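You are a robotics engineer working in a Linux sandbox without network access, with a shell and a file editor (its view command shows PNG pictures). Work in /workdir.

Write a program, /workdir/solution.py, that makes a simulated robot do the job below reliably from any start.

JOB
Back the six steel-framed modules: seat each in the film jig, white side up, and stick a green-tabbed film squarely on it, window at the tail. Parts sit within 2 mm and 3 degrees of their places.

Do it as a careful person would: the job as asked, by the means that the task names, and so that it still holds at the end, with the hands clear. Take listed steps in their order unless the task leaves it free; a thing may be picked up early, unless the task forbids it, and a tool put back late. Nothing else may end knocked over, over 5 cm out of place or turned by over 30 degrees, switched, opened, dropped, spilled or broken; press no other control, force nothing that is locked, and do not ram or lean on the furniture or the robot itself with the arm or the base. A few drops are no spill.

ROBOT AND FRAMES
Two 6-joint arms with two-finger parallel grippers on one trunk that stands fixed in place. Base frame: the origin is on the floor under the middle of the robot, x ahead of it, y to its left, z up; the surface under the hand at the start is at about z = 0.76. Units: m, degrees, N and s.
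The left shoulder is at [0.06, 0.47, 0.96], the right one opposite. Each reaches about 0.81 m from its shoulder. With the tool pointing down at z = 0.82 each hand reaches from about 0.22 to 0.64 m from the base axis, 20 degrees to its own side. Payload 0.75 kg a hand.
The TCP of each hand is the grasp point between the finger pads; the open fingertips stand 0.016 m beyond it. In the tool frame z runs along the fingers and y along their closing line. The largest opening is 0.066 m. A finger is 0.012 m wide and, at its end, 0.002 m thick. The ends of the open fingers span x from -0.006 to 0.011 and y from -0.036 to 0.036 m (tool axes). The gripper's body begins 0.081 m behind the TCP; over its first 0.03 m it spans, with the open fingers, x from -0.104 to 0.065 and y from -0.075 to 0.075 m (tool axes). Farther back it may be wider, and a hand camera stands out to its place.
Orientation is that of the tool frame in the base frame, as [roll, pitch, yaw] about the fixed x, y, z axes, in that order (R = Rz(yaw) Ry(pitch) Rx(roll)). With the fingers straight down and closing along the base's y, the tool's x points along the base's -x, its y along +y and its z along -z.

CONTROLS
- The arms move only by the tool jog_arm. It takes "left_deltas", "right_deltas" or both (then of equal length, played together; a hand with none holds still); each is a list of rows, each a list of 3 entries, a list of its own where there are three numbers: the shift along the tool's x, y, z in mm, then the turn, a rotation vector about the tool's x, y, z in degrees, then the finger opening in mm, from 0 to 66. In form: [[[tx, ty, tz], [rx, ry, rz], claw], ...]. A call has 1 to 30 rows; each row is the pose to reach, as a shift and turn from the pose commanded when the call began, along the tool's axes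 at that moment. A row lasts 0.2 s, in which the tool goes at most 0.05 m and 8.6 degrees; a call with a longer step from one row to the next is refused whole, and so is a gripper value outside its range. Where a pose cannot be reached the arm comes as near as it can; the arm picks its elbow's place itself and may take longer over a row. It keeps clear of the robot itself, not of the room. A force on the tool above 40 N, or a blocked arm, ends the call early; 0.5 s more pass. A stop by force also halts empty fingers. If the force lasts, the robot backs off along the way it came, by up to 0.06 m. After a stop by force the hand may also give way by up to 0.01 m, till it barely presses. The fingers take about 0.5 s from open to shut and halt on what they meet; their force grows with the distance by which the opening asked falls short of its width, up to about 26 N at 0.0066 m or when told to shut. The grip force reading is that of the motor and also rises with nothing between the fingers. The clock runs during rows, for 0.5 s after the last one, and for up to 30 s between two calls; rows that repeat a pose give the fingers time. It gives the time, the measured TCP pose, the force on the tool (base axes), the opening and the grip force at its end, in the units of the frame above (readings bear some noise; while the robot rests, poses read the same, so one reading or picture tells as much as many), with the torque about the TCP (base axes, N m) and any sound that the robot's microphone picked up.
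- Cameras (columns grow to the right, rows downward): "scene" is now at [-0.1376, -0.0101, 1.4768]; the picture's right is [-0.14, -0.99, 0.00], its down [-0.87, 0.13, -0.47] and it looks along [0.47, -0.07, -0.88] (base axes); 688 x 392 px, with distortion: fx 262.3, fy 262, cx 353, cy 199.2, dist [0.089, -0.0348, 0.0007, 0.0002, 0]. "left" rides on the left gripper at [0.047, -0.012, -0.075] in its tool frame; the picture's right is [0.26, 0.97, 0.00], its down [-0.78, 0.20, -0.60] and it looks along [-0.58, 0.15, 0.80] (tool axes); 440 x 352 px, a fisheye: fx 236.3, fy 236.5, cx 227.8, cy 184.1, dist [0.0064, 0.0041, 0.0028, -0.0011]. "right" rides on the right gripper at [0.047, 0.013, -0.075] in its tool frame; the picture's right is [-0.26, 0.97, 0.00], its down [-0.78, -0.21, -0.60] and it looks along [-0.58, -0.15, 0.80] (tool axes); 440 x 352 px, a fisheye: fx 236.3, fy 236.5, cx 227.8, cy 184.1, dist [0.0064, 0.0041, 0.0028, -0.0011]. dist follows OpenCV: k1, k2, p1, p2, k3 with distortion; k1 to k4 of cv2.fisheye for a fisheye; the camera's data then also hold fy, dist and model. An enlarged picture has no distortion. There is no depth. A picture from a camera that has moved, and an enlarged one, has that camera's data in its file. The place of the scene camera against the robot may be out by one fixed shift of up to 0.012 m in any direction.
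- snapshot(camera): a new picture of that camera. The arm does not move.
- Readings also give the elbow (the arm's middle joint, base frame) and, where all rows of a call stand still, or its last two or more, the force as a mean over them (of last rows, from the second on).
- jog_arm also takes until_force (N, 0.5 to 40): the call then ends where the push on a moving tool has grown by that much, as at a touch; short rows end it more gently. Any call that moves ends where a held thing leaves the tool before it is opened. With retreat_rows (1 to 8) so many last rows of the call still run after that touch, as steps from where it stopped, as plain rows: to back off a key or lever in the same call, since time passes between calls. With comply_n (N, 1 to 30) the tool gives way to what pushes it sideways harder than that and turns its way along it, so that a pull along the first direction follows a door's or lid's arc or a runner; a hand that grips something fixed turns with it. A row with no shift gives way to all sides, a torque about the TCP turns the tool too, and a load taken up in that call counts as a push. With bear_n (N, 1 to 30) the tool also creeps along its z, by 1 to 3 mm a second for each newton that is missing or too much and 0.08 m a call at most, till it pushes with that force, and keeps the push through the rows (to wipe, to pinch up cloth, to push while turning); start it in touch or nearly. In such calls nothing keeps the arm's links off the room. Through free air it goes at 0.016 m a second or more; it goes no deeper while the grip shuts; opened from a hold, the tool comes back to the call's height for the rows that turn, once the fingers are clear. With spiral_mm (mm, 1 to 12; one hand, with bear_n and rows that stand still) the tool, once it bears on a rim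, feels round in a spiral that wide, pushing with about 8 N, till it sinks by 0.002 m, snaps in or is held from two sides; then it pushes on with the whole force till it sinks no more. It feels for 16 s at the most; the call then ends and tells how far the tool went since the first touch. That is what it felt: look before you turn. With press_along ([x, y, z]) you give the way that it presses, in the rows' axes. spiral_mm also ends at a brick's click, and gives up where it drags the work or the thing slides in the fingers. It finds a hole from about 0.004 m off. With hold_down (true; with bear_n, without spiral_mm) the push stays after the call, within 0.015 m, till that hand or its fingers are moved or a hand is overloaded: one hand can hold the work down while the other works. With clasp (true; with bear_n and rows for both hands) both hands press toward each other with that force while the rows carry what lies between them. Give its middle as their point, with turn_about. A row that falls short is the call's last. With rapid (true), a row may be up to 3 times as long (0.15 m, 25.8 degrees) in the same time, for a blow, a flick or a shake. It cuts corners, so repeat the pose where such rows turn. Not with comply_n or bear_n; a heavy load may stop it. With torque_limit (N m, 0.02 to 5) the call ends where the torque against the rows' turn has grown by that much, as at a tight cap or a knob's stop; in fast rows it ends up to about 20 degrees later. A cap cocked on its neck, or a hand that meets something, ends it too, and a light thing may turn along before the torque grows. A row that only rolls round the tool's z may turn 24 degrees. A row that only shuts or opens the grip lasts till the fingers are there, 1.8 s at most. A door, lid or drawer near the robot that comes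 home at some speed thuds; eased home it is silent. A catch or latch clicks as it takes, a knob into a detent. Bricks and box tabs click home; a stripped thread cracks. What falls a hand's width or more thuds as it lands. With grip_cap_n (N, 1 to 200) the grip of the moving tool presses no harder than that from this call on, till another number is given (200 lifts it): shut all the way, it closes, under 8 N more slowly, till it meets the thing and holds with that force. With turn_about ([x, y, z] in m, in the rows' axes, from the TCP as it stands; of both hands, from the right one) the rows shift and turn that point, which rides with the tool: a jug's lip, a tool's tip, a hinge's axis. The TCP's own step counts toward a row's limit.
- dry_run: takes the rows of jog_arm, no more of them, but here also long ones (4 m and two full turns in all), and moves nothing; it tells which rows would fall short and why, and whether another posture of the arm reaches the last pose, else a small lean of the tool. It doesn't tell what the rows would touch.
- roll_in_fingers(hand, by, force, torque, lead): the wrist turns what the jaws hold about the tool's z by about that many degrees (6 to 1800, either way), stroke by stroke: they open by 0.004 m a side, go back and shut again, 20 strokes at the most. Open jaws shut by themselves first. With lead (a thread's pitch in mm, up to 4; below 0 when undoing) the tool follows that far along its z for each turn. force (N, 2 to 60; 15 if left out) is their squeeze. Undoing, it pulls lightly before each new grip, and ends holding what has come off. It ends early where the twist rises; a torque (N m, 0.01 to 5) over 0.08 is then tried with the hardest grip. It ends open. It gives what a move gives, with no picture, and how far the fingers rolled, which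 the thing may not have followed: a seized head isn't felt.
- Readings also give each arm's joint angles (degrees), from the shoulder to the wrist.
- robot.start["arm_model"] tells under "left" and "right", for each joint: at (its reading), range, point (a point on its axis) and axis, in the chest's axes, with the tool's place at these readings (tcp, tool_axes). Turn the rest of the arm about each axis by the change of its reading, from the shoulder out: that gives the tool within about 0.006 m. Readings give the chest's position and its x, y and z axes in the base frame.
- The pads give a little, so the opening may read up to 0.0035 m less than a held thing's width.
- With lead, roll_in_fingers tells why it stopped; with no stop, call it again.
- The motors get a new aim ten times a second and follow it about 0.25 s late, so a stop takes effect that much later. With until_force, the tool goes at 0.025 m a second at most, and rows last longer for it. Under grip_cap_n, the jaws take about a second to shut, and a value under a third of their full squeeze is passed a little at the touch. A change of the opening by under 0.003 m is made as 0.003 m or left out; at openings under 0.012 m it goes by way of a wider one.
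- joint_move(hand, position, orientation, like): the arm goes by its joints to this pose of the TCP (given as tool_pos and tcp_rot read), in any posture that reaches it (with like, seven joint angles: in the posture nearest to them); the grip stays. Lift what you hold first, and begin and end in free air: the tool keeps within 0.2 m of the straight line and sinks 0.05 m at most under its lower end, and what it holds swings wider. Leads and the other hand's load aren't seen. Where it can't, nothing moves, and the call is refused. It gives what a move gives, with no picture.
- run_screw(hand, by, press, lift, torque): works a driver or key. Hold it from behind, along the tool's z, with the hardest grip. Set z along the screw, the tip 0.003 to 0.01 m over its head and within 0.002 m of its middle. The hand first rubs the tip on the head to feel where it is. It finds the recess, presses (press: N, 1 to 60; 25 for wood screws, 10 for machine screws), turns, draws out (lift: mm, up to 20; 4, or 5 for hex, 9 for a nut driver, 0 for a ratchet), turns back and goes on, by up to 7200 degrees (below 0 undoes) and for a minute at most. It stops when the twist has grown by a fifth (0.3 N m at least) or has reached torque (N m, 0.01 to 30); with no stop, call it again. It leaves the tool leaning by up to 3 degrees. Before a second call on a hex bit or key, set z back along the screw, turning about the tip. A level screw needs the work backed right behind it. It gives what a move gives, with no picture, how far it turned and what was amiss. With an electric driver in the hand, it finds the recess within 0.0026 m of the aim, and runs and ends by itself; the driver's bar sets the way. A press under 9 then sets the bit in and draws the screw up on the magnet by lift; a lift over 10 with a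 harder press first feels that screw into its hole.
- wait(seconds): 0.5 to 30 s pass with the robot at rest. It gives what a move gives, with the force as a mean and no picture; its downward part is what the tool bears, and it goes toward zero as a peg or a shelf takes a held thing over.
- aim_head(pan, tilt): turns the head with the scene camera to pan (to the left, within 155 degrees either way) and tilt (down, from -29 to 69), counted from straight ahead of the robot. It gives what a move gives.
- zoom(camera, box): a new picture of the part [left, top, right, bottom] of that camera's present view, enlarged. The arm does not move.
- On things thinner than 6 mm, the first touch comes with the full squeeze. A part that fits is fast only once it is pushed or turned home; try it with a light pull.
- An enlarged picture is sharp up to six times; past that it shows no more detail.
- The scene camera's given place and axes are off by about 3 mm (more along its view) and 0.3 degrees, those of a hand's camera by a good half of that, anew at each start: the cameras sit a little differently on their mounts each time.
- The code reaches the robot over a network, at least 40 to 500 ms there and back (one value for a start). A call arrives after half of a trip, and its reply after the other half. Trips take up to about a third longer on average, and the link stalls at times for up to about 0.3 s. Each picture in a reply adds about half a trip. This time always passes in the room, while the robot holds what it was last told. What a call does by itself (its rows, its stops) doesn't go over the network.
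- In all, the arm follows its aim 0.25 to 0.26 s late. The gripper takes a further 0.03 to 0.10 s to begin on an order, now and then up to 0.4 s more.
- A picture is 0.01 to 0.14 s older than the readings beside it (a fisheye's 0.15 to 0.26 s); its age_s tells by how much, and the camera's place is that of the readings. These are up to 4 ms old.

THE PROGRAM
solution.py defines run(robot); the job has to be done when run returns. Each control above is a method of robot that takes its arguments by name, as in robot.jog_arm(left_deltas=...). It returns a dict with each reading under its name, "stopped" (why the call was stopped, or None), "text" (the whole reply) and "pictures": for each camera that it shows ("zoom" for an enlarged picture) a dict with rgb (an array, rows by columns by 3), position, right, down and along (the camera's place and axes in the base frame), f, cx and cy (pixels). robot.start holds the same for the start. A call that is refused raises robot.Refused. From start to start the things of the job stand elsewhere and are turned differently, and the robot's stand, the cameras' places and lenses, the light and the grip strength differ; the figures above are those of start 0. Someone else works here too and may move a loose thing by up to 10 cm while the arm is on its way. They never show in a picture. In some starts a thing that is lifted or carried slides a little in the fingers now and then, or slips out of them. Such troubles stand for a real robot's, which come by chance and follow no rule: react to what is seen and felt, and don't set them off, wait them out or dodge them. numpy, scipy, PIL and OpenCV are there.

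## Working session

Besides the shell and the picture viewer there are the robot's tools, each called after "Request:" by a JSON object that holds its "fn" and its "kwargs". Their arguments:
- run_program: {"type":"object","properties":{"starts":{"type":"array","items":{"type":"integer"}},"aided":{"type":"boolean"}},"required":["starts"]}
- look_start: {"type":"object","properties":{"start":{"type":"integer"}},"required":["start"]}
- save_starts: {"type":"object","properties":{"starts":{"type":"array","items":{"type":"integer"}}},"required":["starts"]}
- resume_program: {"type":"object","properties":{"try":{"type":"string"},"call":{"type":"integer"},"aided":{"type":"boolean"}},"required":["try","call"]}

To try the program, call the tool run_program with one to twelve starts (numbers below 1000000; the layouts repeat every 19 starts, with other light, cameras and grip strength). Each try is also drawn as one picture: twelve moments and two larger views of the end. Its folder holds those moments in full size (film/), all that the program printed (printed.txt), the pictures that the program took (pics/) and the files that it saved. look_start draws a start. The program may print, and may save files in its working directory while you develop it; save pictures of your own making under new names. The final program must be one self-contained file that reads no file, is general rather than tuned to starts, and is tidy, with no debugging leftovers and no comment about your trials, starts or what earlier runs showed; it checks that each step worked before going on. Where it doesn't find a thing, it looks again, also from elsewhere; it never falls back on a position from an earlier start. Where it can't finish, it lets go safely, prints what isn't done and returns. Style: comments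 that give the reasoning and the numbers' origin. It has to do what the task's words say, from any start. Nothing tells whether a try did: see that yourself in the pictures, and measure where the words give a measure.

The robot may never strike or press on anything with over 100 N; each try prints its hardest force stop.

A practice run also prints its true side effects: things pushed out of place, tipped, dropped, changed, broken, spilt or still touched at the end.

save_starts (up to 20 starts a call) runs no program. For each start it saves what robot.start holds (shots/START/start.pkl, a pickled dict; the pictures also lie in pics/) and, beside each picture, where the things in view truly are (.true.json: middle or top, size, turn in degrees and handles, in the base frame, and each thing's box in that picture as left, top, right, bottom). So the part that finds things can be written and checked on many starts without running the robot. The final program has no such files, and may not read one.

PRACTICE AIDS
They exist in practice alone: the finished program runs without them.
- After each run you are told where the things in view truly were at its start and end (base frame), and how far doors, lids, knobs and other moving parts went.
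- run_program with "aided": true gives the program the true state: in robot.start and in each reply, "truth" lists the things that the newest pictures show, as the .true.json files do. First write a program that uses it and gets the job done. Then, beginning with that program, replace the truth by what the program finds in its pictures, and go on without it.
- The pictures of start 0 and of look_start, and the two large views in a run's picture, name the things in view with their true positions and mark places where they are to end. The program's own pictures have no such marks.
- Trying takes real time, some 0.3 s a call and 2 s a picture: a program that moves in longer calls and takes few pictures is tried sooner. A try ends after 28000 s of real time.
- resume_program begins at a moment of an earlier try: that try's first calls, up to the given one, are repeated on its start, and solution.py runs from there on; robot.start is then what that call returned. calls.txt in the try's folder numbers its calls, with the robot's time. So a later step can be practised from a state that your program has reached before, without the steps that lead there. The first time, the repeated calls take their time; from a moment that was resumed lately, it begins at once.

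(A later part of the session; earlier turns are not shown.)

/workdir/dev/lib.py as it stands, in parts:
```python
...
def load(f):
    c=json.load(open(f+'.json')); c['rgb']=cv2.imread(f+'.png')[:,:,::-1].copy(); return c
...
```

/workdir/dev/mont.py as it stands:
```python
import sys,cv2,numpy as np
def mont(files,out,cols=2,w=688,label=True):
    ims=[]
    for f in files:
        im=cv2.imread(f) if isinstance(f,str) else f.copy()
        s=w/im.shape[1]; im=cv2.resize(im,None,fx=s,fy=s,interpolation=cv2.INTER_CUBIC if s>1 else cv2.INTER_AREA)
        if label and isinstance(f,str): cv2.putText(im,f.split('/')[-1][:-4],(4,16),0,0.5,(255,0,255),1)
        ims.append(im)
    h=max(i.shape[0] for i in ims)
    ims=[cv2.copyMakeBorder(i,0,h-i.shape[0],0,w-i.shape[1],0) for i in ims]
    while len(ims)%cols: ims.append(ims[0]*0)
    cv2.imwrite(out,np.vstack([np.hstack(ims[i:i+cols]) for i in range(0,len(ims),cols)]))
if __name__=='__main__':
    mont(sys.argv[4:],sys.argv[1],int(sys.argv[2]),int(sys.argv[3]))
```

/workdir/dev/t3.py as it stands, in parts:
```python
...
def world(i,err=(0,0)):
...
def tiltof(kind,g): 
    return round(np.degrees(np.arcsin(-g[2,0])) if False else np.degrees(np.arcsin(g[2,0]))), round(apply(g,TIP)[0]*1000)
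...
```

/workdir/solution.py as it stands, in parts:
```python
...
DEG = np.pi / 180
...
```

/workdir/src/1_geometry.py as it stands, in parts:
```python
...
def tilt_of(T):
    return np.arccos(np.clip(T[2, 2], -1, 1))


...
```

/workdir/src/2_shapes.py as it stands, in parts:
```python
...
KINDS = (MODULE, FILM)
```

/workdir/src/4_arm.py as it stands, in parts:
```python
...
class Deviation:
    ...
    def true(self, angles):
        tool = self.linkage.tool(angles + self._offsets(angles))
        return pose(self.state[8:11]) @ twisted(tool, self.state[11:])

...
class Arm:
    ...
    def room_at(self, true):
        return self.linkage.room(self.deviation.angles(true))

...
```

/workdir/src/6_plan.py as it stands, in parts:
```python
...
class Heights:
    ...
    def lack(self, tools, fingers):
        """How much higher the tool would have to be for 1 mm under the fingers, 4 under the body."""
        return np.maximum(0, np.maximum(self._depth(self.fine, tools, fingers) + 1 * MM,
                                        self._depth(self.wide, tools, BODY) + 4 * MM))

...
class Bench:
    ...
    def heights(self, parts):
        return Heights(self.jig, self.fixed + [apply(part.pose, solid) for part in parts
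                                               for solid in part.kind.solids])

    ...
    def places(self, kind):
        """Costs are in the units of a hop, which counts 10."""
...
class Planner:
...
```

```bash
cd /workdir; cat src/4_arm.py
```

```text
# ---------------------------------------------------------------- the arms

class Linkage:
    """An arm's geometry. Its six angles are the heading of the arm's plane, the upper arm's
    slope, the elbow's bend, and the wrist's roll, pitch and roll."""

    AXES = np.array([(0, 0, 1), (0, -1, 0), (0, 1, 0), (1, 0, 0), (0, 1, 0), (1, 0, 0)])
    # The joints' ranges less a margin; the pitch keeps 20 degrees off the wrist's singularity.
    LOW = np.array([-120, 9.0, 10, -160, 20, -170]) * DEG
    HIGH = np.array([120, 150, 150, 160, 120, 170]) * DEG

    def __init__(self, start, side):
        model = start["arm_model"][side]
        chest = from_axes(start["chest position"], start["chest axes"])
        joints = apply(chest, [*model["point"], model["tcp"]])[[1, 3, 5, 7]]
        self.shoulder = joints[0]
        self.upper, self.fore, self.hand = norm(np.diff(joints, axis=0))

    def frames(self, angles):
        """The frame after each joint, and the tool's."""
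        links = [self.shoulder] + [(length, 0, 0) for length in (0, self.upper, self.fore, 0, 0)]
        steps = [pose(link, angles[..., i, None] * self.AXES[i]) for i, link in enumerate(links)]
        steps.append(pose((self.hand, 0, 0), (0, np.pi / 2, 0)))
        return list(itertools.accumulate(steps, np.matmul))

    def tool(self, angles):
        return self.frames(angles)[-1]

    def jacobian(self, angles):
        """The tool's twist per turn of each joint."""
        *frames, tool = self.frames(angles)
        return np.array([adjoint(inverse(tool) @ frame)[:, 3:] @ axis
                         for frame, axis in zip(frames, self.AXES)]).T

    def angles(self, tool):
        """The angles for poses of the tool; out of reach they leave the arm straight."""
        wrist = tool[..., :3, 3] - self.hand * tool[..., :3, 2] - self.shoulder
        (x, y, z), a, b = np.moveaxis(wrist, -1, 0), self.upper, self.fore
        heading = np.arctan2(y, x)
        bend = np.arccos(np.clip((norm(wrist) ** 2 - a * a - b * b) / (2 * a * b), -1, 1))
        slope = np.arctan2(z, np.hypot(x, y)) + np.arctan2(b * np.sin(bend), a + b * np.cos(bend))
        m = (pose(turn=np.multiply.outer(slope - bend, (0, 1, 0)))
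             @ pose(turn=np.multiply.outer(-heading, (0, 0, 1)))
             @ tool @ pose(turn=(0, -np.pi / 2, 0)))
        return np.stack([heading, slope, bend, np.arctan2(m[..., 1, 0], -m[..., 2, 0]),
                         np.arccos(np.clip(m[..., 0, 0], -1, 1)),
                         np.arctan2(m[..., 0, 1], m[..., 0, 2])], axis=-1)

    def room(self, angles):
        """How far the joint nearest to its limit is from it."""
        return np.minimum(angles - self.LOW, self.HIGH - angles).min(axis=-1)


class Deviation:
    """A Kalman filter for how far the true hand lies from its reading. Its states are an offset
    in each joint, the sag of shoulder and elbow, a shift of the base, and a twist of the tool
    that holds only nearby. Their spreads add up to the "some mm and 2 to 6 degrees" given."""

    NEARBY = spread(2.0, 0.6)

    def __init__(self, linkage):
        self.linkage, self.last = linkage, None
        self.state = np.zeros(17)
        self.covariance = np.zeros((17, 17))
        self.covariance[:11, :11] = np.diag(np.r_[[1.0 * DEG] * 3, [2.5 * DEG] * 3,
                                                  [1.0 * DEG] * 2, [7 * MM] * 3] ** 2)
        self.covariance[11:, 11:] = self.NEARBY

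    @staticmethod
    def _levers(angles):
        """The load on shoulder and elbow, as a share of that on a level arm."""
        upper, fore = np.cos(angles[..., 1]), np.cos(angles[..., 1] - angles[..., 2])
        return np.stack([(upper + fore) / 2, fore], axis=-1)

    def _offsets(self, angles):
        return self.state[:6] + self._levers(angles) * self.state[6:8] @ np.eye(6)[1:3]

    def _effect(self, angles):
        """The tool's twist per unit of each state."""
        joints = self.linkage.jacobian(angles)
        shift = np.vstack([self.linkage.tool(angles)[:3, :3].T, np.zeros((3, 3))])
        return np.hstack([joints, joints[:, 1:3] * self._levers(angles), shift, np.eye(6)])

    def true(self, angles):
        tool = self.linkage.tool(angles + self._offsets(angles))
        return pose(self.state[8:11]) @ twisted(tool, self.state[11:])

    def angles(self, true):
        """The angles that are read where the tool truly has this pose."""
        tool = pose(-self.state[8:11]) @ true @ inverse(twisted(np.eye(4), self.state[11:]))
        angles = self.linkage.angles(tool)
        return angles - self._offsets(angles - self._offsets(angles))

    def doubt(self, angles):
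        """Lets the nearby part fade with the way gone, and gives the covariance of the twist."""
        tool = self.linkage.tool(angles)
        if self.last is not None:
            step = twist_between(self.last, tool)
            kept = np.exp(-norm(step[:3]) / 0.3 - norm(step[3:]) / 1.0 - 0.003)
            fade = np.r_[np.ones(11), np.full(6, kept)]
            self.state *= fade
            self.covariance *= np.outer(fade, fade)
            self.covariance[11:, 11:] += (1 - kept ** 2) * self.NEARBY
        self.last = tool
        effect = self._effect(angles)
        return effect @ self.covariance @ effect.T

    def learn(self, angles, seen, covariance):
        effect = self._effect(angles)
        gain = self.covariance @ effect.T @ inverse(effect @ self.covariance @ effect.T + covariance)
        self.state = self.state + gain @ twist_between(self.true(angles), seen)
        self.covariance = self.covariance - gain @ effect @ self.covariance


class Arm:
    """Moves one arm to true poses. Friction makes each joint trail its command by a lag that
    depends on the way it turns, so commands lead by that lag, which is learnt as the arm goes."""

    # Lags as measured in free air at half a metre's reach, turning down and turning up.
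    LAGS = np.array([[-0.16, 0.35, -0.9, -0.15, -0.15, -0.1],
                     [0.16, 1.9, -0.15, 0.15, 0.15, 0.1]]) * DEG
    # Errors under these are left alone; they move the fingertips by 0.3 mm or so.
    CLOSE = np.array([0.04, 0.04, 0.06, 0.1, 0.1, 0.2]) * DEG
    # N m per radian of lag, from the force read while pressing on the jig.
    STIFFNESS = np.array([255, 290, 255, 100, 100, 100])

    def __init__(self, robot, side):
        self.robot, self.side = robot, side
        self.linkage = Linkage(robot.start, side)
        self.deviation = Deviation(self.linkage)
        self.lags, self.ways = self.LAGS.copy(), np.zeros(6)
        self.claw, self.command, self.doubt = FULL_OPENING, None, None
        self._read(robot.start)
        self.whole = robot.start["pictures"][side]
        self.mount = self.given_mount = inverse(self.reading) @ camera_of(self.whole)

    def _read(self, reply):
        turn = Rotation.from_euler("xyz", reply[self.side + "_tcp_rot"], degrees=True)
        self.reading = pose(reply[self.side + "_tool_pos"], turn.as_rotvec())
        self.opening = reply[self.side + "_gripper_width"] / MM
        self.reply = reply

    @property
    def angles(self):
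        return self.linkage.angles(self.reading)

    @property
    def pose(self):
        return self.deviation.true(self.angles)

    def room_at(self, true):
        return self.linkage.room(self.deviation.angles(true))

    def set_command(self, reading):
        """An absolute move. Jogs are relative to the command, which this makes known."""
        turn = Rotation.from_matrix(reading[:3, :3]).as_euler("xyz", degrees=True)
        self._read(self.robot.joint_move(
            hand=self.side, position=reading[:3, 3].tolist(), orientation=turn.tolist(),
            like=self.reply[self.side + "_joint angles"]))
        self.command, self.ways = self.linkage.angles(reading), np.zeros(6)

    def _rows_needed(self, path, shift_mm, turn_deg):
        """For each leg of a path of joint angles, its length in rows of this size."""
        poses = self.linkage.tool(path)
        steps = twist_between(poses[:-1], poses[1:])
        return np.maximum(norm(steps[:, :3]) / (shift_mm * MM),
                          norm(steps[:, 3:]) / (turn_deg * DEG))

    def _jog(self, commands):
        """Sends joint commands as rows: 30 to a call, none over 50 mm or 8.6 degrees."""
        path = np.vstack([self.command, commands])
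        counts = self._rows_needed(path, 46, 8).astype(int) + 1
        commands = np.vstack([np.linspace(a, b, count + 1)[1:]
                              for a, b, count in zip(path, path[1:], counts)])
        for call in np.array_split(commands, np.ceil(len(commands) / 30)):
            steps = twist_between(self.linkage.tool(self.command), self.linkage.tool(call))
            rows = [[(step[:3] / MM).tolist(), (step[3:] / DEG).tolist(), float(self.claw)]
                    for step in steps]
            self._read(self.robot.jog_arm(**{self.side + "_deltas": rows}))
            self.command = call[-1]
            if self.reply["stopped"]:
                self.command, self.ways = self.angles, np.zeros(6)
                raise Trouble(self.reply["stopped"])

    def _load(self, angles):
        """Factors on the lags: lifting the shoulder takes more the farther out the hand is."""
        factors = np.ones((2, 6))
        factors[1, 1] = apart(self.linkage.tool(angles), pose(self.linkage.shoulder)) / 0.5
        return factors

    def _follow(self, path, learn=True):
        """Goes through these joint angles, a row each, and rests for two rows."""
        at = self.angles
        lead, moved, commands = self.command - at, np.zeros(6, bool), []
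        for angles in np.clip(path, Linkage.LOW - 0.5 * DEG, Linkage.HIGH + 3 * DEG):
            step = np.where(np.abs(angles - at) > self.CLOSE, angles - at, 0)
            down, up = self.lags * self._load(angles)
            # A joint that goes on the same way keeps its present lag for the first degree.
            kept = np.exp(-np.abs(step) / DEG) * ((step == 0) | (step * self.ways > 0))
            lead = kept * lead + (1 - kept) * np.where(step > 0, up, down)
            self.ways = np.where(step == 0, self.ways, np.sign(step))
            at, moved = at + step, moved | (step != 0)
            commands.append(at + lead)
        self._jog(commands + commands[-1:] * 2)
        if learn:
            miss = np.clip((self.command - self.angles) / self._load(at) - self.lags, -DEG, DEG)
            self.lags += 0.25 * miss * (moved & (self.ways == [[-1], [1]]))

    def line(self, goal, touching=False):
        """Moves straight to the true pose: at 40 mm a second, or at 15 where it ends in touch."""
        start = self.pose
        twist = twist_between(start, goal)
        count = int(max(norm(twist[:3]) / ((3 if touching else 8) * MM),
                        norm(twist[3:]) / (4 * DEG))) + 1
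        poses = twisted(start, np.outer(np.arange(1, count + 1) / count, twist))
        self._follow(self.deviation.angles(poses), learn=not touching)

    def settle(self, goal, within_mm):
        """Moves straight to the true pose and corrects what the friction left over sideways."""
        for _ in range(4):
            self.line(goal)
            miss = apply(self.pose, TIP) - apply(goal, TIP)
            if norm(miss[:2]) < within_mm * MM and abs(miss[2]) < 1.5 * MM:
                return
        if norm(miss) > 4 * MM:
            raise Trouble(f"the {self.side} hand does not get to its place")

    def travel(self, goal, lack):
        """Goes by the joints, lifted on the way by the height that lack(poses) asks for."""
        start, end = self.angles, self.deviation.angles(goal)
        poses = self.deviation.true(np.linspace(start, end, 41))
        # The lift falls off gently to either side of where it is needed.
        way = np.r_[0, np.cumsum(apart(poses[:-1], poses[1:]))]
        lift = (lack(poses) - 0.3 * np.maximum(np.abs(way - way[:, None]) - 20 * MM, 0)).max(axis=1)
        path = np.vstack([start, self.deviation.angles(raised(poses, np.maximum(lift, 0))), end])
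        rows = np.r_[0, np.cumsum(self._rows_needed(path, 26, 6.5) + 1e-6)]
        # It starts and stops gently, and is at 130 mm a second half way.
        at = rows[-1] * (1 - np.cos(np.linspace(0, np.pi, int(1.57 * rows[-1]) + 3)[1:])) / 2
        self._follow(np.transpose([np.interp(at, rows, joint) for joint in path.T]))

    def grip(self, claw):
        """Five rows outlast the fingers' delay and their half second of travel."""
        self.claw = claw
        self._jog([self.command] * 5)

    def press(self, newtons):
        """Pushes the fingertips straight down for a second, by the lags that this force takes."""
        force = self.pose[:3, :3].T @ (0, 0, -newtons)
        lags = self.linkage.jacobian(self.angles).T @ np.r_[force, np.cross(TIP, force)]
        shares = [0.25, 0.5, 0.75] + [1] * 6 + [0.5, 0]
        self._jog(self.command + np.outer(shares, lags / self.STIFFNESS))

    def look(self, points):
        """A picture of these points from the hand, with its camera where it is believed to be.
        The box stays within 35 degrees of the fingertips, where the camera sees past the hand."""
        left, top, right, bottom = window(self.whole, apply(inverse(self.pose @ self.mount), points))
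        frame = [int(v) for v in np.clip([left, top, right, bottom], (60, 0, 300, 170),
                                         (160, 60, 400, 260))]
        view = View(self.robot.zoom(camera=self.side, box=frame)["pictures"]["zoom"])
        self.reading = view.camera @ inverse(self.given_mount)
        self.doubt = self.deviation.doubt(self.angles)
        view.camera = self.pose @ self.mount
        return view

    def hide_fingers(self, view):
        for solid in finger_solids(self.opening):
            view.hide(apply(self.pose, solid))

    def calibrate(self, view):
        """The camera sits some 2 mm off its given place; the fingertips show by how much."""
        fit = view.fit(fingertips_shape(self.opening), self.pose, self.pose, spread(3, 0.1), 16)
        if fit.share > 0.5:
            self.mount = inverse(fit.pose) @ view.camera
            view.camera = self.pose @ self.mount
        return fit.share > 0.5

    def expect(self, T, covariance):
        """The covariance of where a thing will seem to be, given the doubt about the hand."""
        carry = adjoint(inverse(T) @ self.pose)
        return covariance + carry @ self.doubt @ carry.T

    def orient(self, view, fit, T, covariance):
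        """Learns from a thing that is known to be at T, and gives its pose as seen after that."""
        seen = inverse(view.camera) @ fit.pose
        carry = adjoint(inverse(self.pose) @ fit.pose)
        blur = inverse(fit.information + inverse(spread(100, 30)))
        self.deviation.learn(self.angles, T @ inverse(fit.pose) @ self.pose,
                             carry @ (covariance + blur) @ carry.T)
        view.camera = self.pose @ self.mount
        return view.camera @ seen
```

```bash
cd /workdir; cat src/5_survey.py src/6_plan.py; cat dev/t3.py dev/lib.py dev/fake.py
```

```text
# ---------------------------------------------------------------- the bench from above

class Part:
    """A module or a film. Its nest is set only once a hand's camera has seen it seated there."""

    def __init__(self, kind, T):
        self.kind, self.pose, self.nest = kind, T, None


def identify(view, kind, tab):
    """The pose of the part whose coloured tab shows at this point, or None.
    The tab fixes where it lies; every turn is tried, level and tipped by 18 degrees."""
    tips = [(0, 0, 0)] + [(18 * DEG * np.cos(a), 18 * DEG * np.sin(a), 0)
                          for a in np.arange(0, 360, 60) * DEG]
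    guesses = np.array([shifts(pose(tab, (0, 0, yaw)), 4 * MM, 4 * MM) @ pose(turn=tip)
                        @ pose(-kind.tab) for yaw in np.arange(0, 360, 10) * DEG for tip in tips])
    scores = np.array([view.match(kind.shape, group).max() for group in guesses])
    found = []
    for group in guesses[np.argsort(-scores)[:6]]:
        start = view.search(kind.shape, group, spread((1.5, 1.5, 1), (3, 3, 3)))
        expected = level((*start[:2, 3], kind.usual_z), yaw_of(start))
        fit = view.fit(kind.shape, start, expected, spread((10, 10, 8), 15))
        found.append((fit.share + view.match(kind.shape, fit.pose[None])[0], fit.pose))
    merit, T = max(found, key=lambda item: item[0])
    # The finished sample lies on a yellow card and is not part of the job.
    on_card = view.share("yellow", apply(T, ring(40, 31) * MM)) > 0.25
    return T if merit > 0.9 and not on_card else None


def parts_in(view, wanted):
    """The parts whose tabs show in the view at points that wanted(kind, point) accepts."""
    parts = []
    for kind in KINDS:
        for tab in view.blobs(kind.colour, kind.usual_z + kind.tab[2]):
            fresh = all(norm(apply(part.pose, kind.tab)[:2] - tab[:2]) > 18 * MM
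                        for part in parts if part.kind is kind)
            T = identify(view, kind, tab) if fresh and wanted(kind, tab) else None
            if T is not None:
                parts.append(Part(kind, T))
    return parts


class Overview:
    """The head's camera. It is set right on the jig, which is level and of known height;
    the shift that remains is the same for all things, and the arms learn it."""

    # Middles of the close views, from the jig: first the row it stands in, then round about.
    TILE = np.array([0.26, 0.30])
    TILES = [(0, 0), (0, 1), (0, -1), (0, 2), (0, -2), (1, 0), (1, 1), (1, -1),
             (-1, 0), (-1, 1), (-1, -1)]

    def __init__(self, robot):
        self.robot, self.correction = robot, np.eye(4)
        self.whole = self.jig = None
        self.tall = []

    def look(self, middle, half):
        corners = np.array(rectangle(*np.transpose([middle - half, middle + half]), JIG_Z))
        frame = window(self.whole, apply(inverse(camera_of(self.whole)), corners))
        view = View(self.robot.zoom(camera="scene", box=frame)["pictures"]["zoom"])
        view.camera = self.correction @ view.camera
        return view

    def find_jig(self):
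        """Looks ahead, then to either side; 50 degrees down meets the bench at arm's length."""
        for pan in (0, 30, -30):
            self.robot.aim_head(pan=pan, tilt=50)
            self.whole = self.robot.snapshot(camera="scene")["pictures"]["scene"]
            middle = 0.5 * np.array([np.cos(pan * DEG), np.sin(pan * DEG)])
            wide = self.look(middle, np.array([0.3, 0.5]))
            # Each orange patch may be a pedestal, and the jig's middle is near one.
            guesses = [level(point, yaw) @ pose((-x, -y, 0))
                       for point in wide.blobs("orange", JIG_Z - 3 * MM) for x, y in NESTS[:2]
                       for yaw in np.arange(0, 360, 10) * DEG]
            if not guesses:
                continue
            rough = wide.search(JIG, raised(np.array(guesses), 3 * MM), spread((3, 3, 0), (0, 0, 2)))
            view = self.look(rough[:2, 3], np.array([0.14, 0.17]))
            rough = view.search(JIG, shifts(rough, 8 * MM, 2 * MM, (0, 180)),
                                spread((1, 1, 0), (0, 0, 1)))
            fit = view.fit(JIG, rough, rough, spread(15, (0.3, 0.3, 3)))
            if fit.share > 0.5:
                self.jig = level((*fit.pose[:2, 3], JIG_Z), yaw_of(fit.pose))
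                self.correction = self.jig @ inverse(fit.pose)
                # The gel stick stands upright behind the row, its blue band 85 mm over the bench.
                self.tall = [point for point in wide.blobs("blue", BENCH_Z + 85 * MM)
                             if point[0] > self.jig[0, 3] + 0.1]
                return True
        return False

    def find_parts(self, skipped, enough):
        """Searches tile by tile till enough(parts) holds. Tabs at the skipped points are known."""
        parts, views = [], []
        for tile in self.TILES:
            middle = self.jig[:2, 3] + tile * self.TILE

            def wanted(kind, tab):
                return ((np.abs(tab[:2] - middle) <= self.TILE / 2 + 5 * MM).all()
                        and all(norm(tab[:2] - point[:2]) > 18 * MM for point in skipped(kind, parts)))

            # A part reaches 80 mm from its tab.
            views.append(self.look(middle, self.TILE / 2 + 80 * MM))
            parts += parts_in(views[-1], wanted)
            if enough(parts):
                break
        return parts, views


# ---------------------------------------------------------------- planning
# Neither arm reaches all nests, and a grip that reaches one may not suit the way a part lies.
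# So a part goes in hops, each with one arm and one grasp, and is put down in between:
# on a vacated pad of the holder, on the film plate, or in a nest that is still empty.

class Heights:
    """Maps of how high things stand, with a cell to the millimetre. The one for the fingers has
    1.5 mm to spare round each thing, the one for the gripper's body and for travel 9 mm."""

    SIZE = np.array([1000, 1700])

    def __init__(self, jig, solids):
        self.origin = jig[:2, 3] - self.SIZE / 2 * MM
        # Fingertips may touch the bare bench; the body keeps over all that lies flat on it.
        self.fine = np.full(self.SIZE, BENCH_Z - 3 * MM, np.float32)
        self.wide = np.full(self.SIZE, JIG_Z - 2 * MM, np.float32)
        for solid in sorted(solids, key=lambda solid: solid[:, 2].max()):
            hull, top = cv2.convexHull(self._cells(solid)[:, ::-1].copy()), solid[:, 2].max()
            for heights, margin in [(self.fine, 3), (self.wide, 18)][:1 + (top > JIG_Z - 2 * MM)]:
                cv2.fillConvexPoly(heights, hull, top)
                cv2.polylines(heights, [hull], True, top, margin)
        # Stacks of trays begin 0.22 m behind the jig's middle.
        self.wide[self.SIZE[0] // 2 + 220:] = BENCH_Z + 0.2

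    def _cells(self, points):
        cells = np.rint((points[..., :2] - self.origin) / MM).astype(np.int32)
        return np.clip(cells, 0, self.SIZE - 1).astype(np.int32)

    def _depth(self, heights, tools, points):
        points = apply(tools, points)
        cells = self._cells(points)
        return (heights[cells[..., 0], cells[..., 1]] - points[..., 2]).max(axis=-1)

    def lack(self, tools, fingers):
        """How much higher the tool would have to be for 1 mm under the fingers, 4 under the body."""
        return np.maximum(0, np.maximum(self._depth(self.fine, tools, fingers) + 1 * MM,
                                        self._depth(self.wide, tools, BODY) + 4 * MM))

    def lack_on_way(self, tools, points):
        """The same in travel, where the arm strays by up to a centimetre: 18 mm under all."""
        return self._depth(self.wide, tools, np.vstack([points, BODY])) + 18 * MM


class Place:
    """Where a part lies (part) or may be put. In a nest, level is what the nest has to hold
    before: 0 nothing, 1 a module. A lean is how the part is held as it is let go."""

    def __init__(self, T, part=None, nest=None, level=0, lean=None, cost=0):
        self.pose, self.part, self.nest, self.level, self.cost = T, part, nest, level, cost
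        self.leaning = lean is not None
        self.release = T @ lean if self.leaning else T


class Bench:
    """What is known of the things on the bench."""

    def __init__(self, jig, tall):
        self.jig, self.parts, self.spots = jig, [], {kind: [] for kind in KINDS}
        self.fixed = [apply(jig, solid) for solid in jig_solids()]
        self.fixed += [box((-22, 22), (-22, 22), (0, 35)) + point for point in tall]

    def seat(self, nest):
        """The pose of a module in this nest, and of the film on it."""
        return self.jig @ pose((*NESTS[nest], MODULE_THICK))

    def levels(self):
        return tuple(sum(part.nest == nest for part in self.parts) for nest in range(len(NESTS)))

    def loose(self):
        return [part for part in self.parts if part.nest is None]

    def heights(self, parts):
        return Heights(self.jig, self.fixed + [apply(part.pose, solid) for part in parts
                                               for solid in part.kind.solids])

    def others(self, part):
        return [other for other in self.parts if other is not part]

    def overlapping(self, kind, T):
        """The loose parts that come within 3 mm of a part at T or of the fingers that hold it."""
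        fingers = apply(kind.grasps[kind.grasp_costs.argmin()], kind.fingers[kind.fingers[:, 2] > 0])
        points = apply(T, np.vstack([kind.points, fingers]))
        return [part for part in self.loose() if apart(part.pose, T) < 0.13
                and part.kind.covers(part.pose, points, 3 * MM).any()]

    def places(self, kind):
        """Costs are in the units of a hop, which counts 10."""
        places = [Place(part.pose, part) for part in self.loose() if part.kind is kind]
        places += [Place(T) for T in self.spots[kind]]
        for nest in range(len(NESTS)):
            seat, level = self.seat(nest), KINDS.index(kind)
            places.append(Place(seat, nest=nest, level=level))
            places += [Place(seat, nest=nest, level=level, lean=lean, cost=cost)
                       for lean, cost in LEANS[kind]]
            if kind is FILM:
                places.append(Place(raised(seat, -MODULE_THICK), nest=nest, cost=6))
        return places


# The farthest nests can lie just out of a level part's reach. A film is then set down on its
# head edge and a module on an edge of the pedestal, and each tips home between the posts.
LEANS = {FILM: [(turned_about((-36.5, 0, 0), (0, -a * DEG, 0)), 6 + a) for a in (4, 8, 12)],
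         MODULE: [(turned_about((0, -np.sign(a) * 18, -3), (a * DEG, 0, 0)), 6 + abs(a))
                  for a in (-10, -5, 5, 10)]}


class Planner:
    HOP = 10
    # A part may be let go this far over its seat, just clear of the posts, which guide it.
    DROP = 10 * MM

    def __init__(self, bench, arms):
        self.bench, self.arms, self.failures = bench, arms, []

    def tool_costs(self, arm, tools, heights, fingers, allowance):
        """The cost of each pose of the tool: it grows near the joints' limits, where the pose has
        to be raised to clear things, and near poses at which something went wrong before."""
        room = arm.room_at(tools)
        costs = np.where(room > 0, 12 * np.exp(-np.abs(room) / (3 * DEG)), np.inf)
        usable = np.flatnonzero(room > 0)
        if len(usable):
            lack = heights.lack(tools[usable], fingers)
            costs[usable] += np.where(lack <= allowance, lack / MM, np.inf)
        for failed in self.failures:
            step = twist_between(failed, tools)
            costs += 6 * ((norm(step[:, :3]) < 15 * MM) & (norm(step[:, 3:]) < 12 * DEG))
        return costs

    def grasp_costs(self, kind, T, heights, allowance):
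        """For a part at T: the cost of each arm with each grasp, in one row."""
        return np.concatenate([self.tool_costs(arm, T @ kind.grasps, heights, kind.fingers, allowance)
                               + kind.grasp_costs / 2 for arm in self.arms])

    def best_grasp(self, part, place):
        """The cost, arm and grasp of a hop, with all other parts where they are now."""
        kind, heights = part.kind, self.bench.heights(self.bench.others(part))
        costs = (self.grasp_costs(kind, part.pose, heights, kind.slack)
                 + self.grasp_costs(kind, place.release, heights, self.DROP))
        arm, grasp = divmod(costs.argmin(), len(kind.grasps))
        return costs.min(), self.arms[arm], kind.grasps[grasp]

    def next_hop(self):
        """The first hop (part, place) of the cheapest way to fill most nests, or None."""
        bench = self.bench
        heights = bench.heights([part for part in bench.parts
                                 if part.kind is FILM and part.nest is not None])
        routes = [Routes(self, kind, heights) for kind in KINDS]
        while True:
            first, complete = self._search(routes)
            clearing = None if complete else self._clearing_hop(routes)
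            if clearing or not first:
                return clearing
            route, source, target = first
            start, place = route.places[source], route.places[target]
            part = start.part or next(part for part in bench.parts if part.nest == start.nest)
            if self.best_grasp(part, place)[0] < np.inf:
                return part, place
            route.costs[source, target] = np.inf

    def _search(self, routes):
        """Dijkstra's search over what the nests hold; each step takes the handiest loose part."""
        levels, loose = self.bench.levels(), frozenset(self.bench.loose())
        in_way = set().union(*(route.in_way for route in routes))
        queue, seen, order = [(0, 0, levels, loose, None)], set(), itertools.count(1)
        best, most = None, sum(levels)
        while queue and most < 2 * len(NESTS):
            cost, _, levels, loose, first = heapq.heappop(queue)
            if (levels, loose & in_way) in seen:
                continue
            seen.add((levels, loose & in_way))
            if sum(levels) > most:
                best, most = first, sum(levels)
            for route in routes:
                for step, source, target, after in route.steps(levels, loose, in_way):
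                    # Films wait till all modules are seated, unless that costs a hop or more.
                    step += 2 * levels.count(0) * (route.kind is FILM)
                    heapq.heappush(queue, (cost + step, next(order), after,
                                           loose - {route.places[source].part},
                                           first or (route, source, target)))
        return best, most == 2 * len(NESTS)

    def _clearing_hop(self, routes):
        """A hop that takes a loose part from a nest's edge to a free spot, or None."""
        for part in set().union(*(route.in_way for route in routes)):
            free = [Place(T) for T in self.bench.spots[part.kind]
                    if not self.bench.overlapping(part.kind, T)]
            costs = [self.best_grasp(part, spot)[0] for spot in free]
            if min(costs, default=np.inf) < np.inf:
                return part, free[np.argmin(costs)]
        return None


class Routes:
    """The cost of a hop between any two places for one kind of part. Loose parts are left out
    of the heights here, since most of them will be gone by the time of a later hop."""

    def __init__(self, planner, kind, heights):
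        bench = planner.bench
        self.kind, self.places, self.level = kind, bench.places(kind), KINDS.index(kind)
        self.blockers = [set(bench.overlapping(kind, place.pose)) for place in self.places]
        self.in_way = {part for place, parts in zip(self.places, self.blockers) for part in parts
                       if place.nest is not None and bench.levels()[place.nest] <= place.level}
        take, put = (np.array([planner.grasp_costs(kind, place.release, heights, allowance)
                               for place in self.places])
                     for allowance in (kind.slack, planner.DROP))
        poses = np.array([place.pose for place in self.places])
        self.costs = ((take[:, None] + put).min(axis=2) + planner.HOP
                      + [place.cost for place in self.places] + 3 * apart(poses[:, None], poses))

    def steps(self, levels, loose, in_way):
        """Each way to fill a nest a level higher: cost, the first hop's places, levels after."""
        places = list(enumerate(self.places))
        groups = [([i for i, p in places if p.part in loose - in_way], loose)]
        groups += [([i], loose - {p.part}) for i, p in places if p.part in loose & in_way]
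        if self.kind is MODULE:
            # A seated module without a film may go on to another nest.
            groups += [([i], loose) for i, p in places
                       if p.nest is not None and not p.leaning and levels[p.nest] == 1]
        for sources, left in groups:
            free = [(i, p) for i, p in places if not (p.part or self.blockers[i] & left)
                    and (p.nest is None or levels[p.nest] == p.level)]
            if not sources:
                continue
            costs, first = self._cheapest(sources, [i for i, p in free
                                                    if p.level == 0 and not p.leaning])
            for i, goal in free:
                if goal.nest is not None and goal.level == self.level and costs[i] < np.inf:
                    source, after = self.places[first[i, 0]], list(levels)
                    after[goal.nest] += 1
                    if not source.part:
                        after[source.nest] -= 1
                    yield costs[i], *first[i], tuple(after)

    def _cheapest(self, sources, relays):
        """For each place the cost from any source by up to two relays, and that way's first hop."""
        costs = self.costs[sources].min(axis=0)
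        first = np.c_[np.array(sources)[self.costs[sources].argmin(axis=0)], np.arange(len(costs))]
        for _ in range(2 if relays else 0):
            via = costs[relays, None] + self.costs[relays]
            better = via.min(axis=0) < costs
            first[better] = first[relays][via.argmin(axis=0)[better]]
            costs = np.minimum(costs, via.min(axis=0))
        return costs, first


import sys,time,pickle; sys.path.insert(0,'/workdir/dev')
from lib import *
SH={0:(0,0),1:(0,-.05),2:(.15,0),3:(-.05,.1),4:(.05,.05),10:(.05,.05),15:(.05,.05),5:(.05,0),6:(.05,0),9:(.05,0),7:(.1,.15),8:(0,.1),18:(0,.1),11:(.05,.15),13:(.05,.15),12:(.15,.05),14:(-.05,.05),16:(.05,-.05),17:(0,.05)}
class R: pass
def world(i,err=(0,0)):
    r=R(); r.start=pickle.load(open(f'/workdir/shots/{i}/start.pkl','rb')); arms=[Arm(r,s) for s in('left','right')]
    for a in arms: a.deviation.state[8:10]=err
    dx,dy=SH[i]; J=level((0.41+dx,-0.05+dy,JIG_Z),0); b=Bench(J,[np.array([0.582+dx,0.105+dy,0.845])])
    d=json.load(open(f'/workdir/shots/{i}/pics/000_scene.true.json')); d=d if isinstance(d,list) else d['things']
    for t in d:
        if t['name']=='steel-framed module':
            T=level((*t['centre'][:2],0.78),t['yaw']*DEG)@pose((-.010,.006,0)); b.parts.append(Part(MODULE,T)); b.spots[MODULE]+=[T,T@level((0,0,0),np.pi)]
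        if t['name']=='green-tabbed film':
            b.parts.append(Part(FILM,level((*t['centre'][:2],t['centre'][2]-.0093),t['yaw']*DEG)))
    for x in (.374,.403,.433,.462):
        for y in(-.262,-.292,-.322,-.352,-.382):
            for yaw in (0,): b.spots[FILM].append(level((x+dx,y+dy,.7745),yaw*DEG))
    return b,arms
def tiltof(kind,g): 
    return round(np.degrees(np.arcsin(-g[2,0])) if False else np.degrees(np.arcsin(g[2,0]))), round(apply(g,TIP)[0]*1000)
if __name__=='__main__':
  err=np.array([float(x) for x in sys.argv[1].split(',')])*MM
  for i in map(int,sys.argv[2:]):
    b,arms=world(i,err); P=Planner(b,arms); t=time.time(); out=[]
    for n in range(40):
        hop=P.next_hop()
        if hop is None: break
        part,place=hop; c,arm,g=P.best_grasp(part,place); tag=''
        lack=b.heights(b.others(part)).lack(place.release@g,part.kind.fingers)
        out.append(f"{tag}{part.kind.name[0]}{'' if part.nest is None else part.nest}>{'s' if place.nest is None else place.nest}{'b' if part.kind is FILM and place.nest is not None and place.level==0 else ''}{'~%d'%round(tilt_of(place.release)/DEG) if place.leaning else ''}{arm.side[0].upper()}{tiltof(part.kind,g)[0]}"+(f"x{tiltof(part.kind,g)[1]}" if part.kind is MODULE else '')+(f"+{lack*1000:.0f}" if lack>.0005 else '')+(f"r{min(arm.room_at(place.release@g),arm.room_at(part.pose@g))/DEG:.0f}" if c>5 else ''))
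        part.pose=place.pose; part.nest=place.nest if place.nest is not None and place.level==KINDS.index(part.kind) else None
    print(i,len(b.parts),sum(b.levels()),'hops',len(out),f'{time.time()-t:.0f}s',' '.join(out),flush=True)
import glob,json,cv2,numpy as np,pickle
for _f in sorted(glob.glob('/workdir/src/[1-9]_*.py')): exec(compile(open(_f).read(),_f,'exec'))
np.set_printoptions(linewidth=200,precision=2,suppress=True)
def load(f):
    c=json.load(open(f+'.json')); c['rgb']=cv2.imread(f+'.png')[:,:,::-1].copy(); return c
def draw(view,items,scale=2):
    im=cv2.resize(np.clip(view.rgb,0,255).astype(np.uint8)[:,:,::-1],None,fx=scale,fy=scale,interpolation=cv2.INTER_CUBIC)
    h=cv2.resize(view.hidden,None,fx=scale,fy=scale,interpolation=cv2.INTER_NEAREST)>0; im[h,0]=np.minimum(im[h,0].astype(int)+50,255)
    for shape,T in items:
        i,px,n,sp=view._silhouette(shape,T)
        if len(i)==0: continue
        d,ok=view._edges(px,n,shape.colour[i],2.5)
        for u,o,dd in zip(px,ok,d): cv2.circle(im,tuple(np.round((u+.5)*scale-.5).astype(int)),1 if scale>1 else 0,((0,255,0) if abs(dd)<1 else (0,255,255)) if o else (255,0,255),-1)
    return im
def tw(t): return np.r_[t[:3]*1000,t[3:]/DEG]
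from mont import mont
def undist(c,box=(100,10,340,250),size=440):
    from geo import proj,camR
    f=315.3; cx,cy=237.6,331.6; R=camR(c)
    u,v=np.meshgrid(np.arange(size),np.arange(size)); P=np.stack([(u-cx)/f,(v-cy)/f,np.ones(u.shape)],-1)@R.T+np.array(c['position'])
    uv=proj(c,P).astype(np.float32); d=dict(c); d.update(rgb=cv2.remap(c['rgb'],uv[...,0],uv[...,1],cv2.INTER_CUBIC),f=f,cx=cx,cy=cy); return d
def loadlog(f):
    out=[]
    with open(f,'rb') as h:
        while True:
            try: out.append(pickle.load(h))
            except EOFError: return out
import pickle,numpy as np,cv2
class Fake:
    """replays scene zooms from a mosaic"""
    def __init__(s,f='/workdir/dev/survey0.pkl',start=0):
        s.d=pickle.load(open(f,'rb')); s.start=pickle.load(open(f'/workdir/shots/{start}/start.pkl','rb')); s.n=0
    def aim_head(s,**k): return {}
    def snapshot(s,camera): return {'pictures':{'scene':s.d['scene']}}
    def zoom(s,camera,box):
        s.n+=1; p=s.d['scene']; l,t,r,b=box; f=p['f']*min(688/(r-l),389/(b-t))
        cx=344-((l+r)/2-p['cx'])/p['f']*f; cy=194-((t+b)/2-p['cy'])/p['f']*f
        out=np.zeros((389,688,3),np.uint8)
        for q in [s.d['wide']]+[q for _,q in s.d['tiles']]:
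            k=f/q['f']; M=np.array([[k,0,cx-k*q['cx']],[0,k,cy-k*q['cy']]]); src=q['rgb'] if k>0.8 else cv2.GaussianBlur(q['rgb'],(0,0),0.35/k)
            m=cv2.warpAffine(np.ones((389,688),np.float32),M,(688,389))>0.999
            out[m]=cv2.warpAffine(src,M,(688,389),flags=cv2.INTER_CUBIC,borderMode=cv2.BORDER_REPLICATE)[m]
        return {'pictures':{'zoom':dict(s.d['wide'],rgb=out,f=f,cx=cx,cy=cy)}}
```

```bash
cd /workdir; ls dev runs; cat dev/devhead.py dev/expc.py; cd dev; ls -t exp*.py | head -3
```

```text
dev:
base.py
calib_jig.py
calib_part.py
devhead.py
exp1.py
exp2.py
exp3.py
exp4.py
exp5.py
exp6.py
exp7.py
expc.py
fake.py
geo.py
jig.pkl
kin.py
lib.py
mont.py
plot.py
survey0.pkl
t1.py
t2.py
t3.py

runs:
002_start1
003_start0
004_start0
005_start0
006_start0
007_start0
008_start0
009_start0
010_start0
011_start0
012_start0
013_start0
014_start0
017_start0

# ---- DEV ONLY
import pickle, time
np.set_printoptions(linewidth=220,precision=2,suppress=True)
def tw(t): return np.r_[t[:3]*1000,t[3:]/DEG]
def pp(T): return np.r_[T[:3,3]*1000,Rotation.from_matrix(T[:3,:3]).as_euler('xyz',degrees=True)]
DEVLOG=[]
def devlog(*a):
    DEVLOG.append(a)
    with open('dev.pkl','ab') as f: pickle.dump(a,f)
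def draw(view,items,scale=2):
    im=cv2.resize(np.clip(view.rgb,0,255).astype(np.uint8)[:,:,::-1],None,fx=scale,fy=scale,interpolation=cv2.INTER_CUBIC)
    h=cv2.resize(view.hidden,None,fx=scale,fy=scale,interpolation=cv2.INTER_NEAREST)>0; im[h,0]=np.minimum(im[h,0].astype(int)+40,255)
    for shape,T in items:
        i,px,n,sp=view._silhouette(shape,T)
        if len(i)==0: continue
        d,ok=view._edges(px,n,shape.colour[i],2.5)
        for u,o,dd in zip(px,ok,d): cv2.circle(im,tuple(np.round((u+.5)*scale-.5).astype(int)),1 if scale>1 else 0,((0,255,0) if abs(dd)<1 else (0,255,255)) if o else (255,0,255),-1)
    return im
_jog0=Arm._jog
def _jog(self,commands,**o):
    q0=self.linkage.angles(self.reading); lags=self.lags.copy()
    ok=_jog0(self,commands,**o); r=self.reply
    devlog('jog',self.side,q0,np.array(commands),self.linkage.angles(self.reading),lags,{k:v for k,v in r.items() if k.startswith(self.side)},r['time_s'],r['stopped'])
    if not ok: print('   STOP',r['stopped'])
    return ok
Arm._jog=_jog
N=[0]
def save(v,items,name):
    N[0]+=1; cv2.imwrite(f'o{N[0]:02d}_{name}.jpg',draw(v,items))
DOWN=pose(turn=(0,np.pi,0))
def hold(point,yaw,tilt):
    return pose(np.array(point)*MM,(0,0,yaw))@DOWN@pose(turn=(0,tilt,0))@pose(-TIP)
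def truth(r,name):
    return [(np.round(np.array(t['centre'])*1000).tolist(),t['yaw'],t['tilt']) for t in r.get('truth',[]) if name in t['name']]
J=level((0.41,-0.05,JIG_Z),0)
def grasp(point,yaw,tilt): return hold(point,yaw,tilt)
def see(A,shape,T,cov,name,reach=0.012):
    v=A.look(); A.hide_fingers(v)
    g,sc=v.search(shape,T,reach,0.002,np.arange(-6,7,3)*DEG)
    F=v.fit(shape,g,T,A.expect(T,cov),10)
    P=A.orient(v,F,T,cov); print('  see',name,round(sc,2),round(F.share,2),pp(P)); save(v,[(shape,P)],name); return P
def both(A,shape,G,name,rest=None):
    v=A.look(); A.hide_fingers(v); P=A.pose@G
    F=v.fit(shape,P,P,spread(3,4),10); G2=inverse(A.pose)@F.pose
    h=v.hidden.copy(); v.hide(apply(F.pose,box((-38,38),(-28,28),(0,-3))))
    FJ=v.fit(JIG,J,J,A.expect(J,spread(.1,.05)),10)
    if FJ.share>0.4: A.orient(v,FJ,J,spread(.1,.05))
    print('  both',name,round(F.share,2),round(F.length),round(FJ.share,2),round(FJ.length),'slip',tw(twist_between(G,G2)),'part',pp(A.pose@G2),'w',A.opening,A.reply[A.side+'_grip_force']); v.hidden=h
    save(v,[(shape,A.pose@G2),(JIG,J)],name); return G2
def setup(robot):
    L,R=Arm(robot,'left'),Arm(robot,'right')
    for A,s in((L,1),(R,-1)):
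        A.calibrate(); A.set_command(A.linkage.angles(pose((0.3,0.45*s,1.03))@DOWN))
    return L,R
def go(A,G,name='',**k):
    A.settle(G,**k); print('  at',name,tw(twist_between(G,A.pose)),A.reply[A.side+'_force'])
exp7.py
exp5.py
exp6.py
```

View /workdir/start0/pics/000_scene.png

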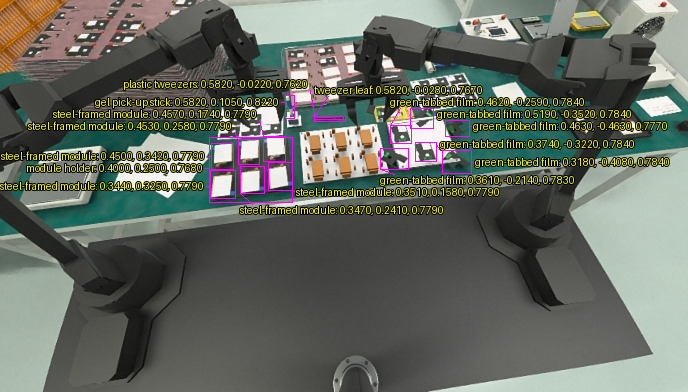

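Request:
{"fn": "look_start", "kwargs": {"start": 7}}

```text
time_s: 0.0
left_tool_pos: [0.3475, 0.233, 1.0925]
left_tcp_rot: [179.4, -0.6, -180.0]
left_force: [0.2, -0.9, -0.6]
left_wrist_torque: [-0.03, 0.0, 0.0]
left_gripper_width: 0.066
left_grip_force: 0.0
left_joint angles: [39.5, 3.5, 0.0, 79.6, 0.0, 97.8, 39.4]
left_elbow: [0.1197, 0.4209, 1.256]
right_tool_pos: [0.3473, -0.0607, 1.0057]
right_tcp_rot: [-179.2, -0.5, -179.7]
right_force: [0.2, 1.3, 1.1]
right_wrist_torque: [-0.02, 0.04, 0.02]
right_gripper_width: 0.066
right_grip_force: 0.1
right_joint angles: [54.9, 30.5, 0.0, 56.2, 0.0, 94.3, 54.6]
right_elbow: [0.1768, -0.3032, 1.188]
chest position: [0.0001, -0.0, 0.96]
chest axes: [[1.0, 0.0004, 0.0], [-0.0004, 1.0, 0.0], [0.0, 0.0, 1.0]]
head pan, tilt: [18.6, 41.3]
pictures: runs/018_start7/pics/000_scene.png, runs/018_start7/pics/000_right.png, runs/018_start7/pics/000_left.png
```

View /workdir/runs/018_start7/pics/000_scene.png

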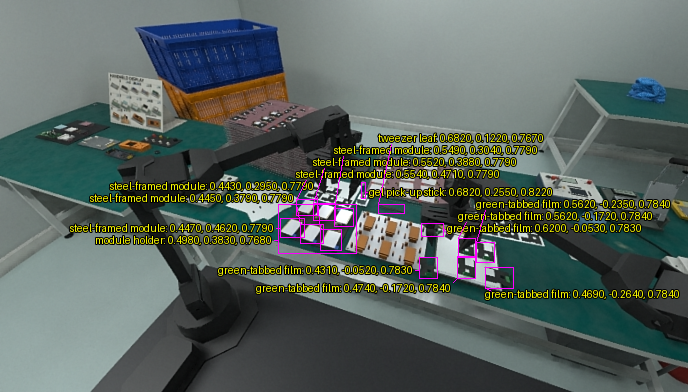

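```bash
cd /workdir; python3 dev/t3.py 0,0 7; python3 - <<'E'
import json
d=json.load(open('/workdir/shots/7/pics/000_scene.true.json')); d=d if isinstance(d,list) else d['things']
for t in d: print(t['name'],t['centre'],t.get('yaw'),t.get('tilt'))
E
```

```text
7 12 10 hops 13 5s f>sR10 m>5L10x2 m>0L10x2 m>1L0x2 m>2L10x2 m>4L20x8 f>2L45 f>sR10 f>4L45 f>1R34 f>0R20 f>sR10 f>5L45
steel-framed module [0.447, 0.462, 0.779] -5.0 0
green-tabbed film [0.431, -0.052, 0.783] 9.0 1
steel-framed module [0.445, 0.379, 0.779] -4.0 0
green-tabbed film [0.474, -0.172, 0.784] 0.0 0
steel-framed module [0.443, 0.295, 0.779] 1.0 0
green-tabbed film [0.469, -0.264, 0.784] 92.0 1
steel-framed module [0.554, 0.471, 0.779] 179.0 0
green-tabbed film [0.62, -0.053, 0.783] 48.0 1
steel-framed module [0.552, 0.388, 0.779] 175.0 0
green-tabbed film [0.562, -0.172, 0.784] 0.0 0
steel-framed module [0.549, 0.304, 0.779] 178.0 0
green-tabbed film [0.562, -0.235, 0.784] 0.0 0
module holder [0.498, 0.383, 0.768] -92.0 0
gel pick-up stick [0.682, 0.255, 0.822] 90.0 0
tweezer leaf [0.682, 0.122, 0.767] None None
```

```bash
cd /workdir; cat > dev/t4.py <<'E'
import sys; sys.path.insert(0,'/workdir/dev')
from t3 import *
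i=int(sys.argv[1]); nest=int(sys.argv[2])
b,arms=world(i); P=Planner(b,arms)
print(arms[0].linkage.shoulder,arms[0].linkage.upper,arms[0].linkage.fore,arms[0].linkage.hand)
h=b.heights([])
for kind in KINDS:
  for place in b.places(kind):
    if place.nest!=nest: continue
    for a in arms:
        T=place.release@kind.grasps; room=a.room_at(T)/DEG; lack=h.lack(T,kind.fingers)*1000
        ok=(room>0)
        print(kind.name,place.level,round(tilt_of(place.release)/DEG),a.side,[(tiltof(kind,g),round(r),round(l)) for g,r,l,o in zip(kind.grasps,room,lack,ok) if o][:14])
E
python3 dev/t4.py 7 3
```

```text
[0.06 0.47 0.96] 0.30585599552730697 0.2999833828731185 0.1997211556145217
module 0 0 left [((-30, -16), 2, 12), ((27, -16), 1, 12), ((34, -16), 6, 12), ((40, -16), 8, 12), ((45, -16), 9, 12), ((50, -16), 9, 12), ((34, -8), 4, 12), ((40, -8), 6, 12), ((45, -8), 8, 12), ((50, -8), 8, 12), ((34, 2), 1, 4), ((40, 2), 4, 5), ((45, 2), 6, 6), ((50, 2), 6, 11)]
module 0 0 right [((40, -16), 1, 12), ((45, -16), 3, 12), ((50, -16), 4, 12), ((45, -8), 1, 12), ((50, -8), 2, 12), ((50, 2), 0, 11)]
module 0 10 left [((-30, -16), 11, 15), ((-20, -16), 4, 15), ((20, -16), 6, 15), ((27, -16), 11, 15), ((34, -16), 13, 15), ((40, -16), 14, 15), ((45, -16), 14, 13), ((50, -16), 13, 13), ((-30, -8), 9, 6), ((-20, -8), 1, 4), ((20, -8), 4, 5), ((27, -8), 9, 6), ((34, -8), 12, 7), ((40, -8), 13, 8)]
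module 0 10 right []
module 0 5 left [((-30, -16), 7, 13), ((27, -16), 7, 13), ((34, -16), 10, 13), ((40, -16), 11, 13), ((45, -16), 11, 11), ((50, -16), 11, 12), ((-30, -8), 5, 8), ((27, -8), 5, 8), ((34, -8), 8, 8), ((40, -8), 10, 8), ((45, -8), 10, 8), ((50, -8), 10, 9), ((-30, 2), 2, 0), ((27, 2), 1, 0)]
module 0 5 right [((50, -16), 0, 12)]
module 0 5 left [((34, -16), 1, 13), ((40, -16), 4, 13), ((45, -16), 6, 13), ((50, -16), 7, 13), ((40, -8), 3, 13), ((45, -8), 4, 13), ((50, -8), 5, 13), ((45, 2), 2, 8), ((50, 2), 4, 10), ((45, 8), 1, 5), ((50, 8), 2, 15), ((50, 14), 1, 16)]
module 0 5 right [((34, -16), 3, 13), ((40, -16), 6, 13), ((45, -16), 7, 13), ((50, -16), 7, 13), ((34, -8), 1, 13), ((40, -8), 4, 13), ((45, -8), 5, 13), ((50, -8), 5, 13), ((40, 2), 2, 7), ((45, 2), 3, 8), ((50, 2), 4, 10), ((45, 8), 2, 5), ((50, 8), 3, 15), ((45, 14), 0, 2)]
module 0 10 left [((45, -16), 2, 15), ((50, -16), 4, 15), ((45, -8), 0, 15), ((50, -8), 2, 15), ((50, 2), 0, 10)]
module 0 10 right [((-30, -16), 5, 15), ((27, -16), 4, 15), ((34, -16), 8, 15), ((40, -16), 9, 15), ((45, -16), 9, 15), ((50, -16), 9, 15), ((-30, -8), 3, 15), ((27, -8), 2, 15), ((34, -8), 6, 15), ((40, -8), 8, 15), ((45, -8), 8, 15), ((50, -8), 8, 15), ((34, 2), 4, 7), ((40, 2), 6, 8)]
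film 1 0 left [((-30, -35), 7, 0), ((27, -35), 6, 0), ((34, -35), 10, 0), ((40, -35), 11, 0), ((45, -35), 12, 0), ((50, -35), 12, 4)]
film 1 0 right [((34, -35), 5, 0), ((40, -35), 7, 0), ((45, -35), 8, 0), ((50, -35), 9, 0)]
film 1 4 left [((-30, -35), 11, 0), ((-20, -35), 3, 0), ((20, -35), 6, 0), ((27, -35), 10, 0), ((34, -35), 13, 0), ((40, -35), 14, 0), ((45, -35), 14, 0), ((50, -35), 14, 4)]
film 1 4 right [((27, -35), 5, 0), ((34, -35), 9, 0), ((40, -35), 10, 0), ((45, -35), 11, 0), ((50, -35), 11, 0), ((-30, -35), 5, 0)]
film 1 8 left [((-30, -35), 14, 0), ((-20, -35), 8, 0), ((20, -35), 10, 0), ((27, -35), 13, 0), ((34, -35), 15, 0), ((40, -35), 16, 0), ((45, -35), 16, 0), ((50, -35), 15, 4)]
film 1 8 right [((20, -35), 3, 0), ((27, -35), 9, 0), ((34, -35), 11, 0), ((40, -35), 13, 0), ((45, -35), 13, 0), ((50, -35), 13, 0), ((-30, -35), 9, 0)]
film 1 12 left [((-30, -35), 16, 1), ((-20, -35), 12, 1), ((-10, -35), 2, 1), ((10, -35), 5, 1), ((20, -35), 13, 1), ((27, -35), 16, 1), ((34, -35), 17, 1), ((40, -35), 16, 1), ((45, -35), 16, 1), ((50, -35), 17, 5)]
film 1 12 right [((20, -35), 8, 1), ((27, -35), 12, 1), ((34, -35), 14, 1), ((40, -35), 15, 1), ((45, -35), 15, 1), ((50, -35), 14, 1), ((-30, -35), 12, 1), ((-20, -35), 6, 1)]
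film 0 0 left [((-30, -35), 7, 2), ((27, -35), 6, 2), ((34, -35), 10, 2), ((40, -35), 11, 2), ((45, -35), 12, 2), ((50, -35), 11, 7)]
film 0 0 right [((34, -35), 5, 2), ((40, -35), 7, 2), ((45, -35), 8, 2), ((50, -35), 8, 2)]
```

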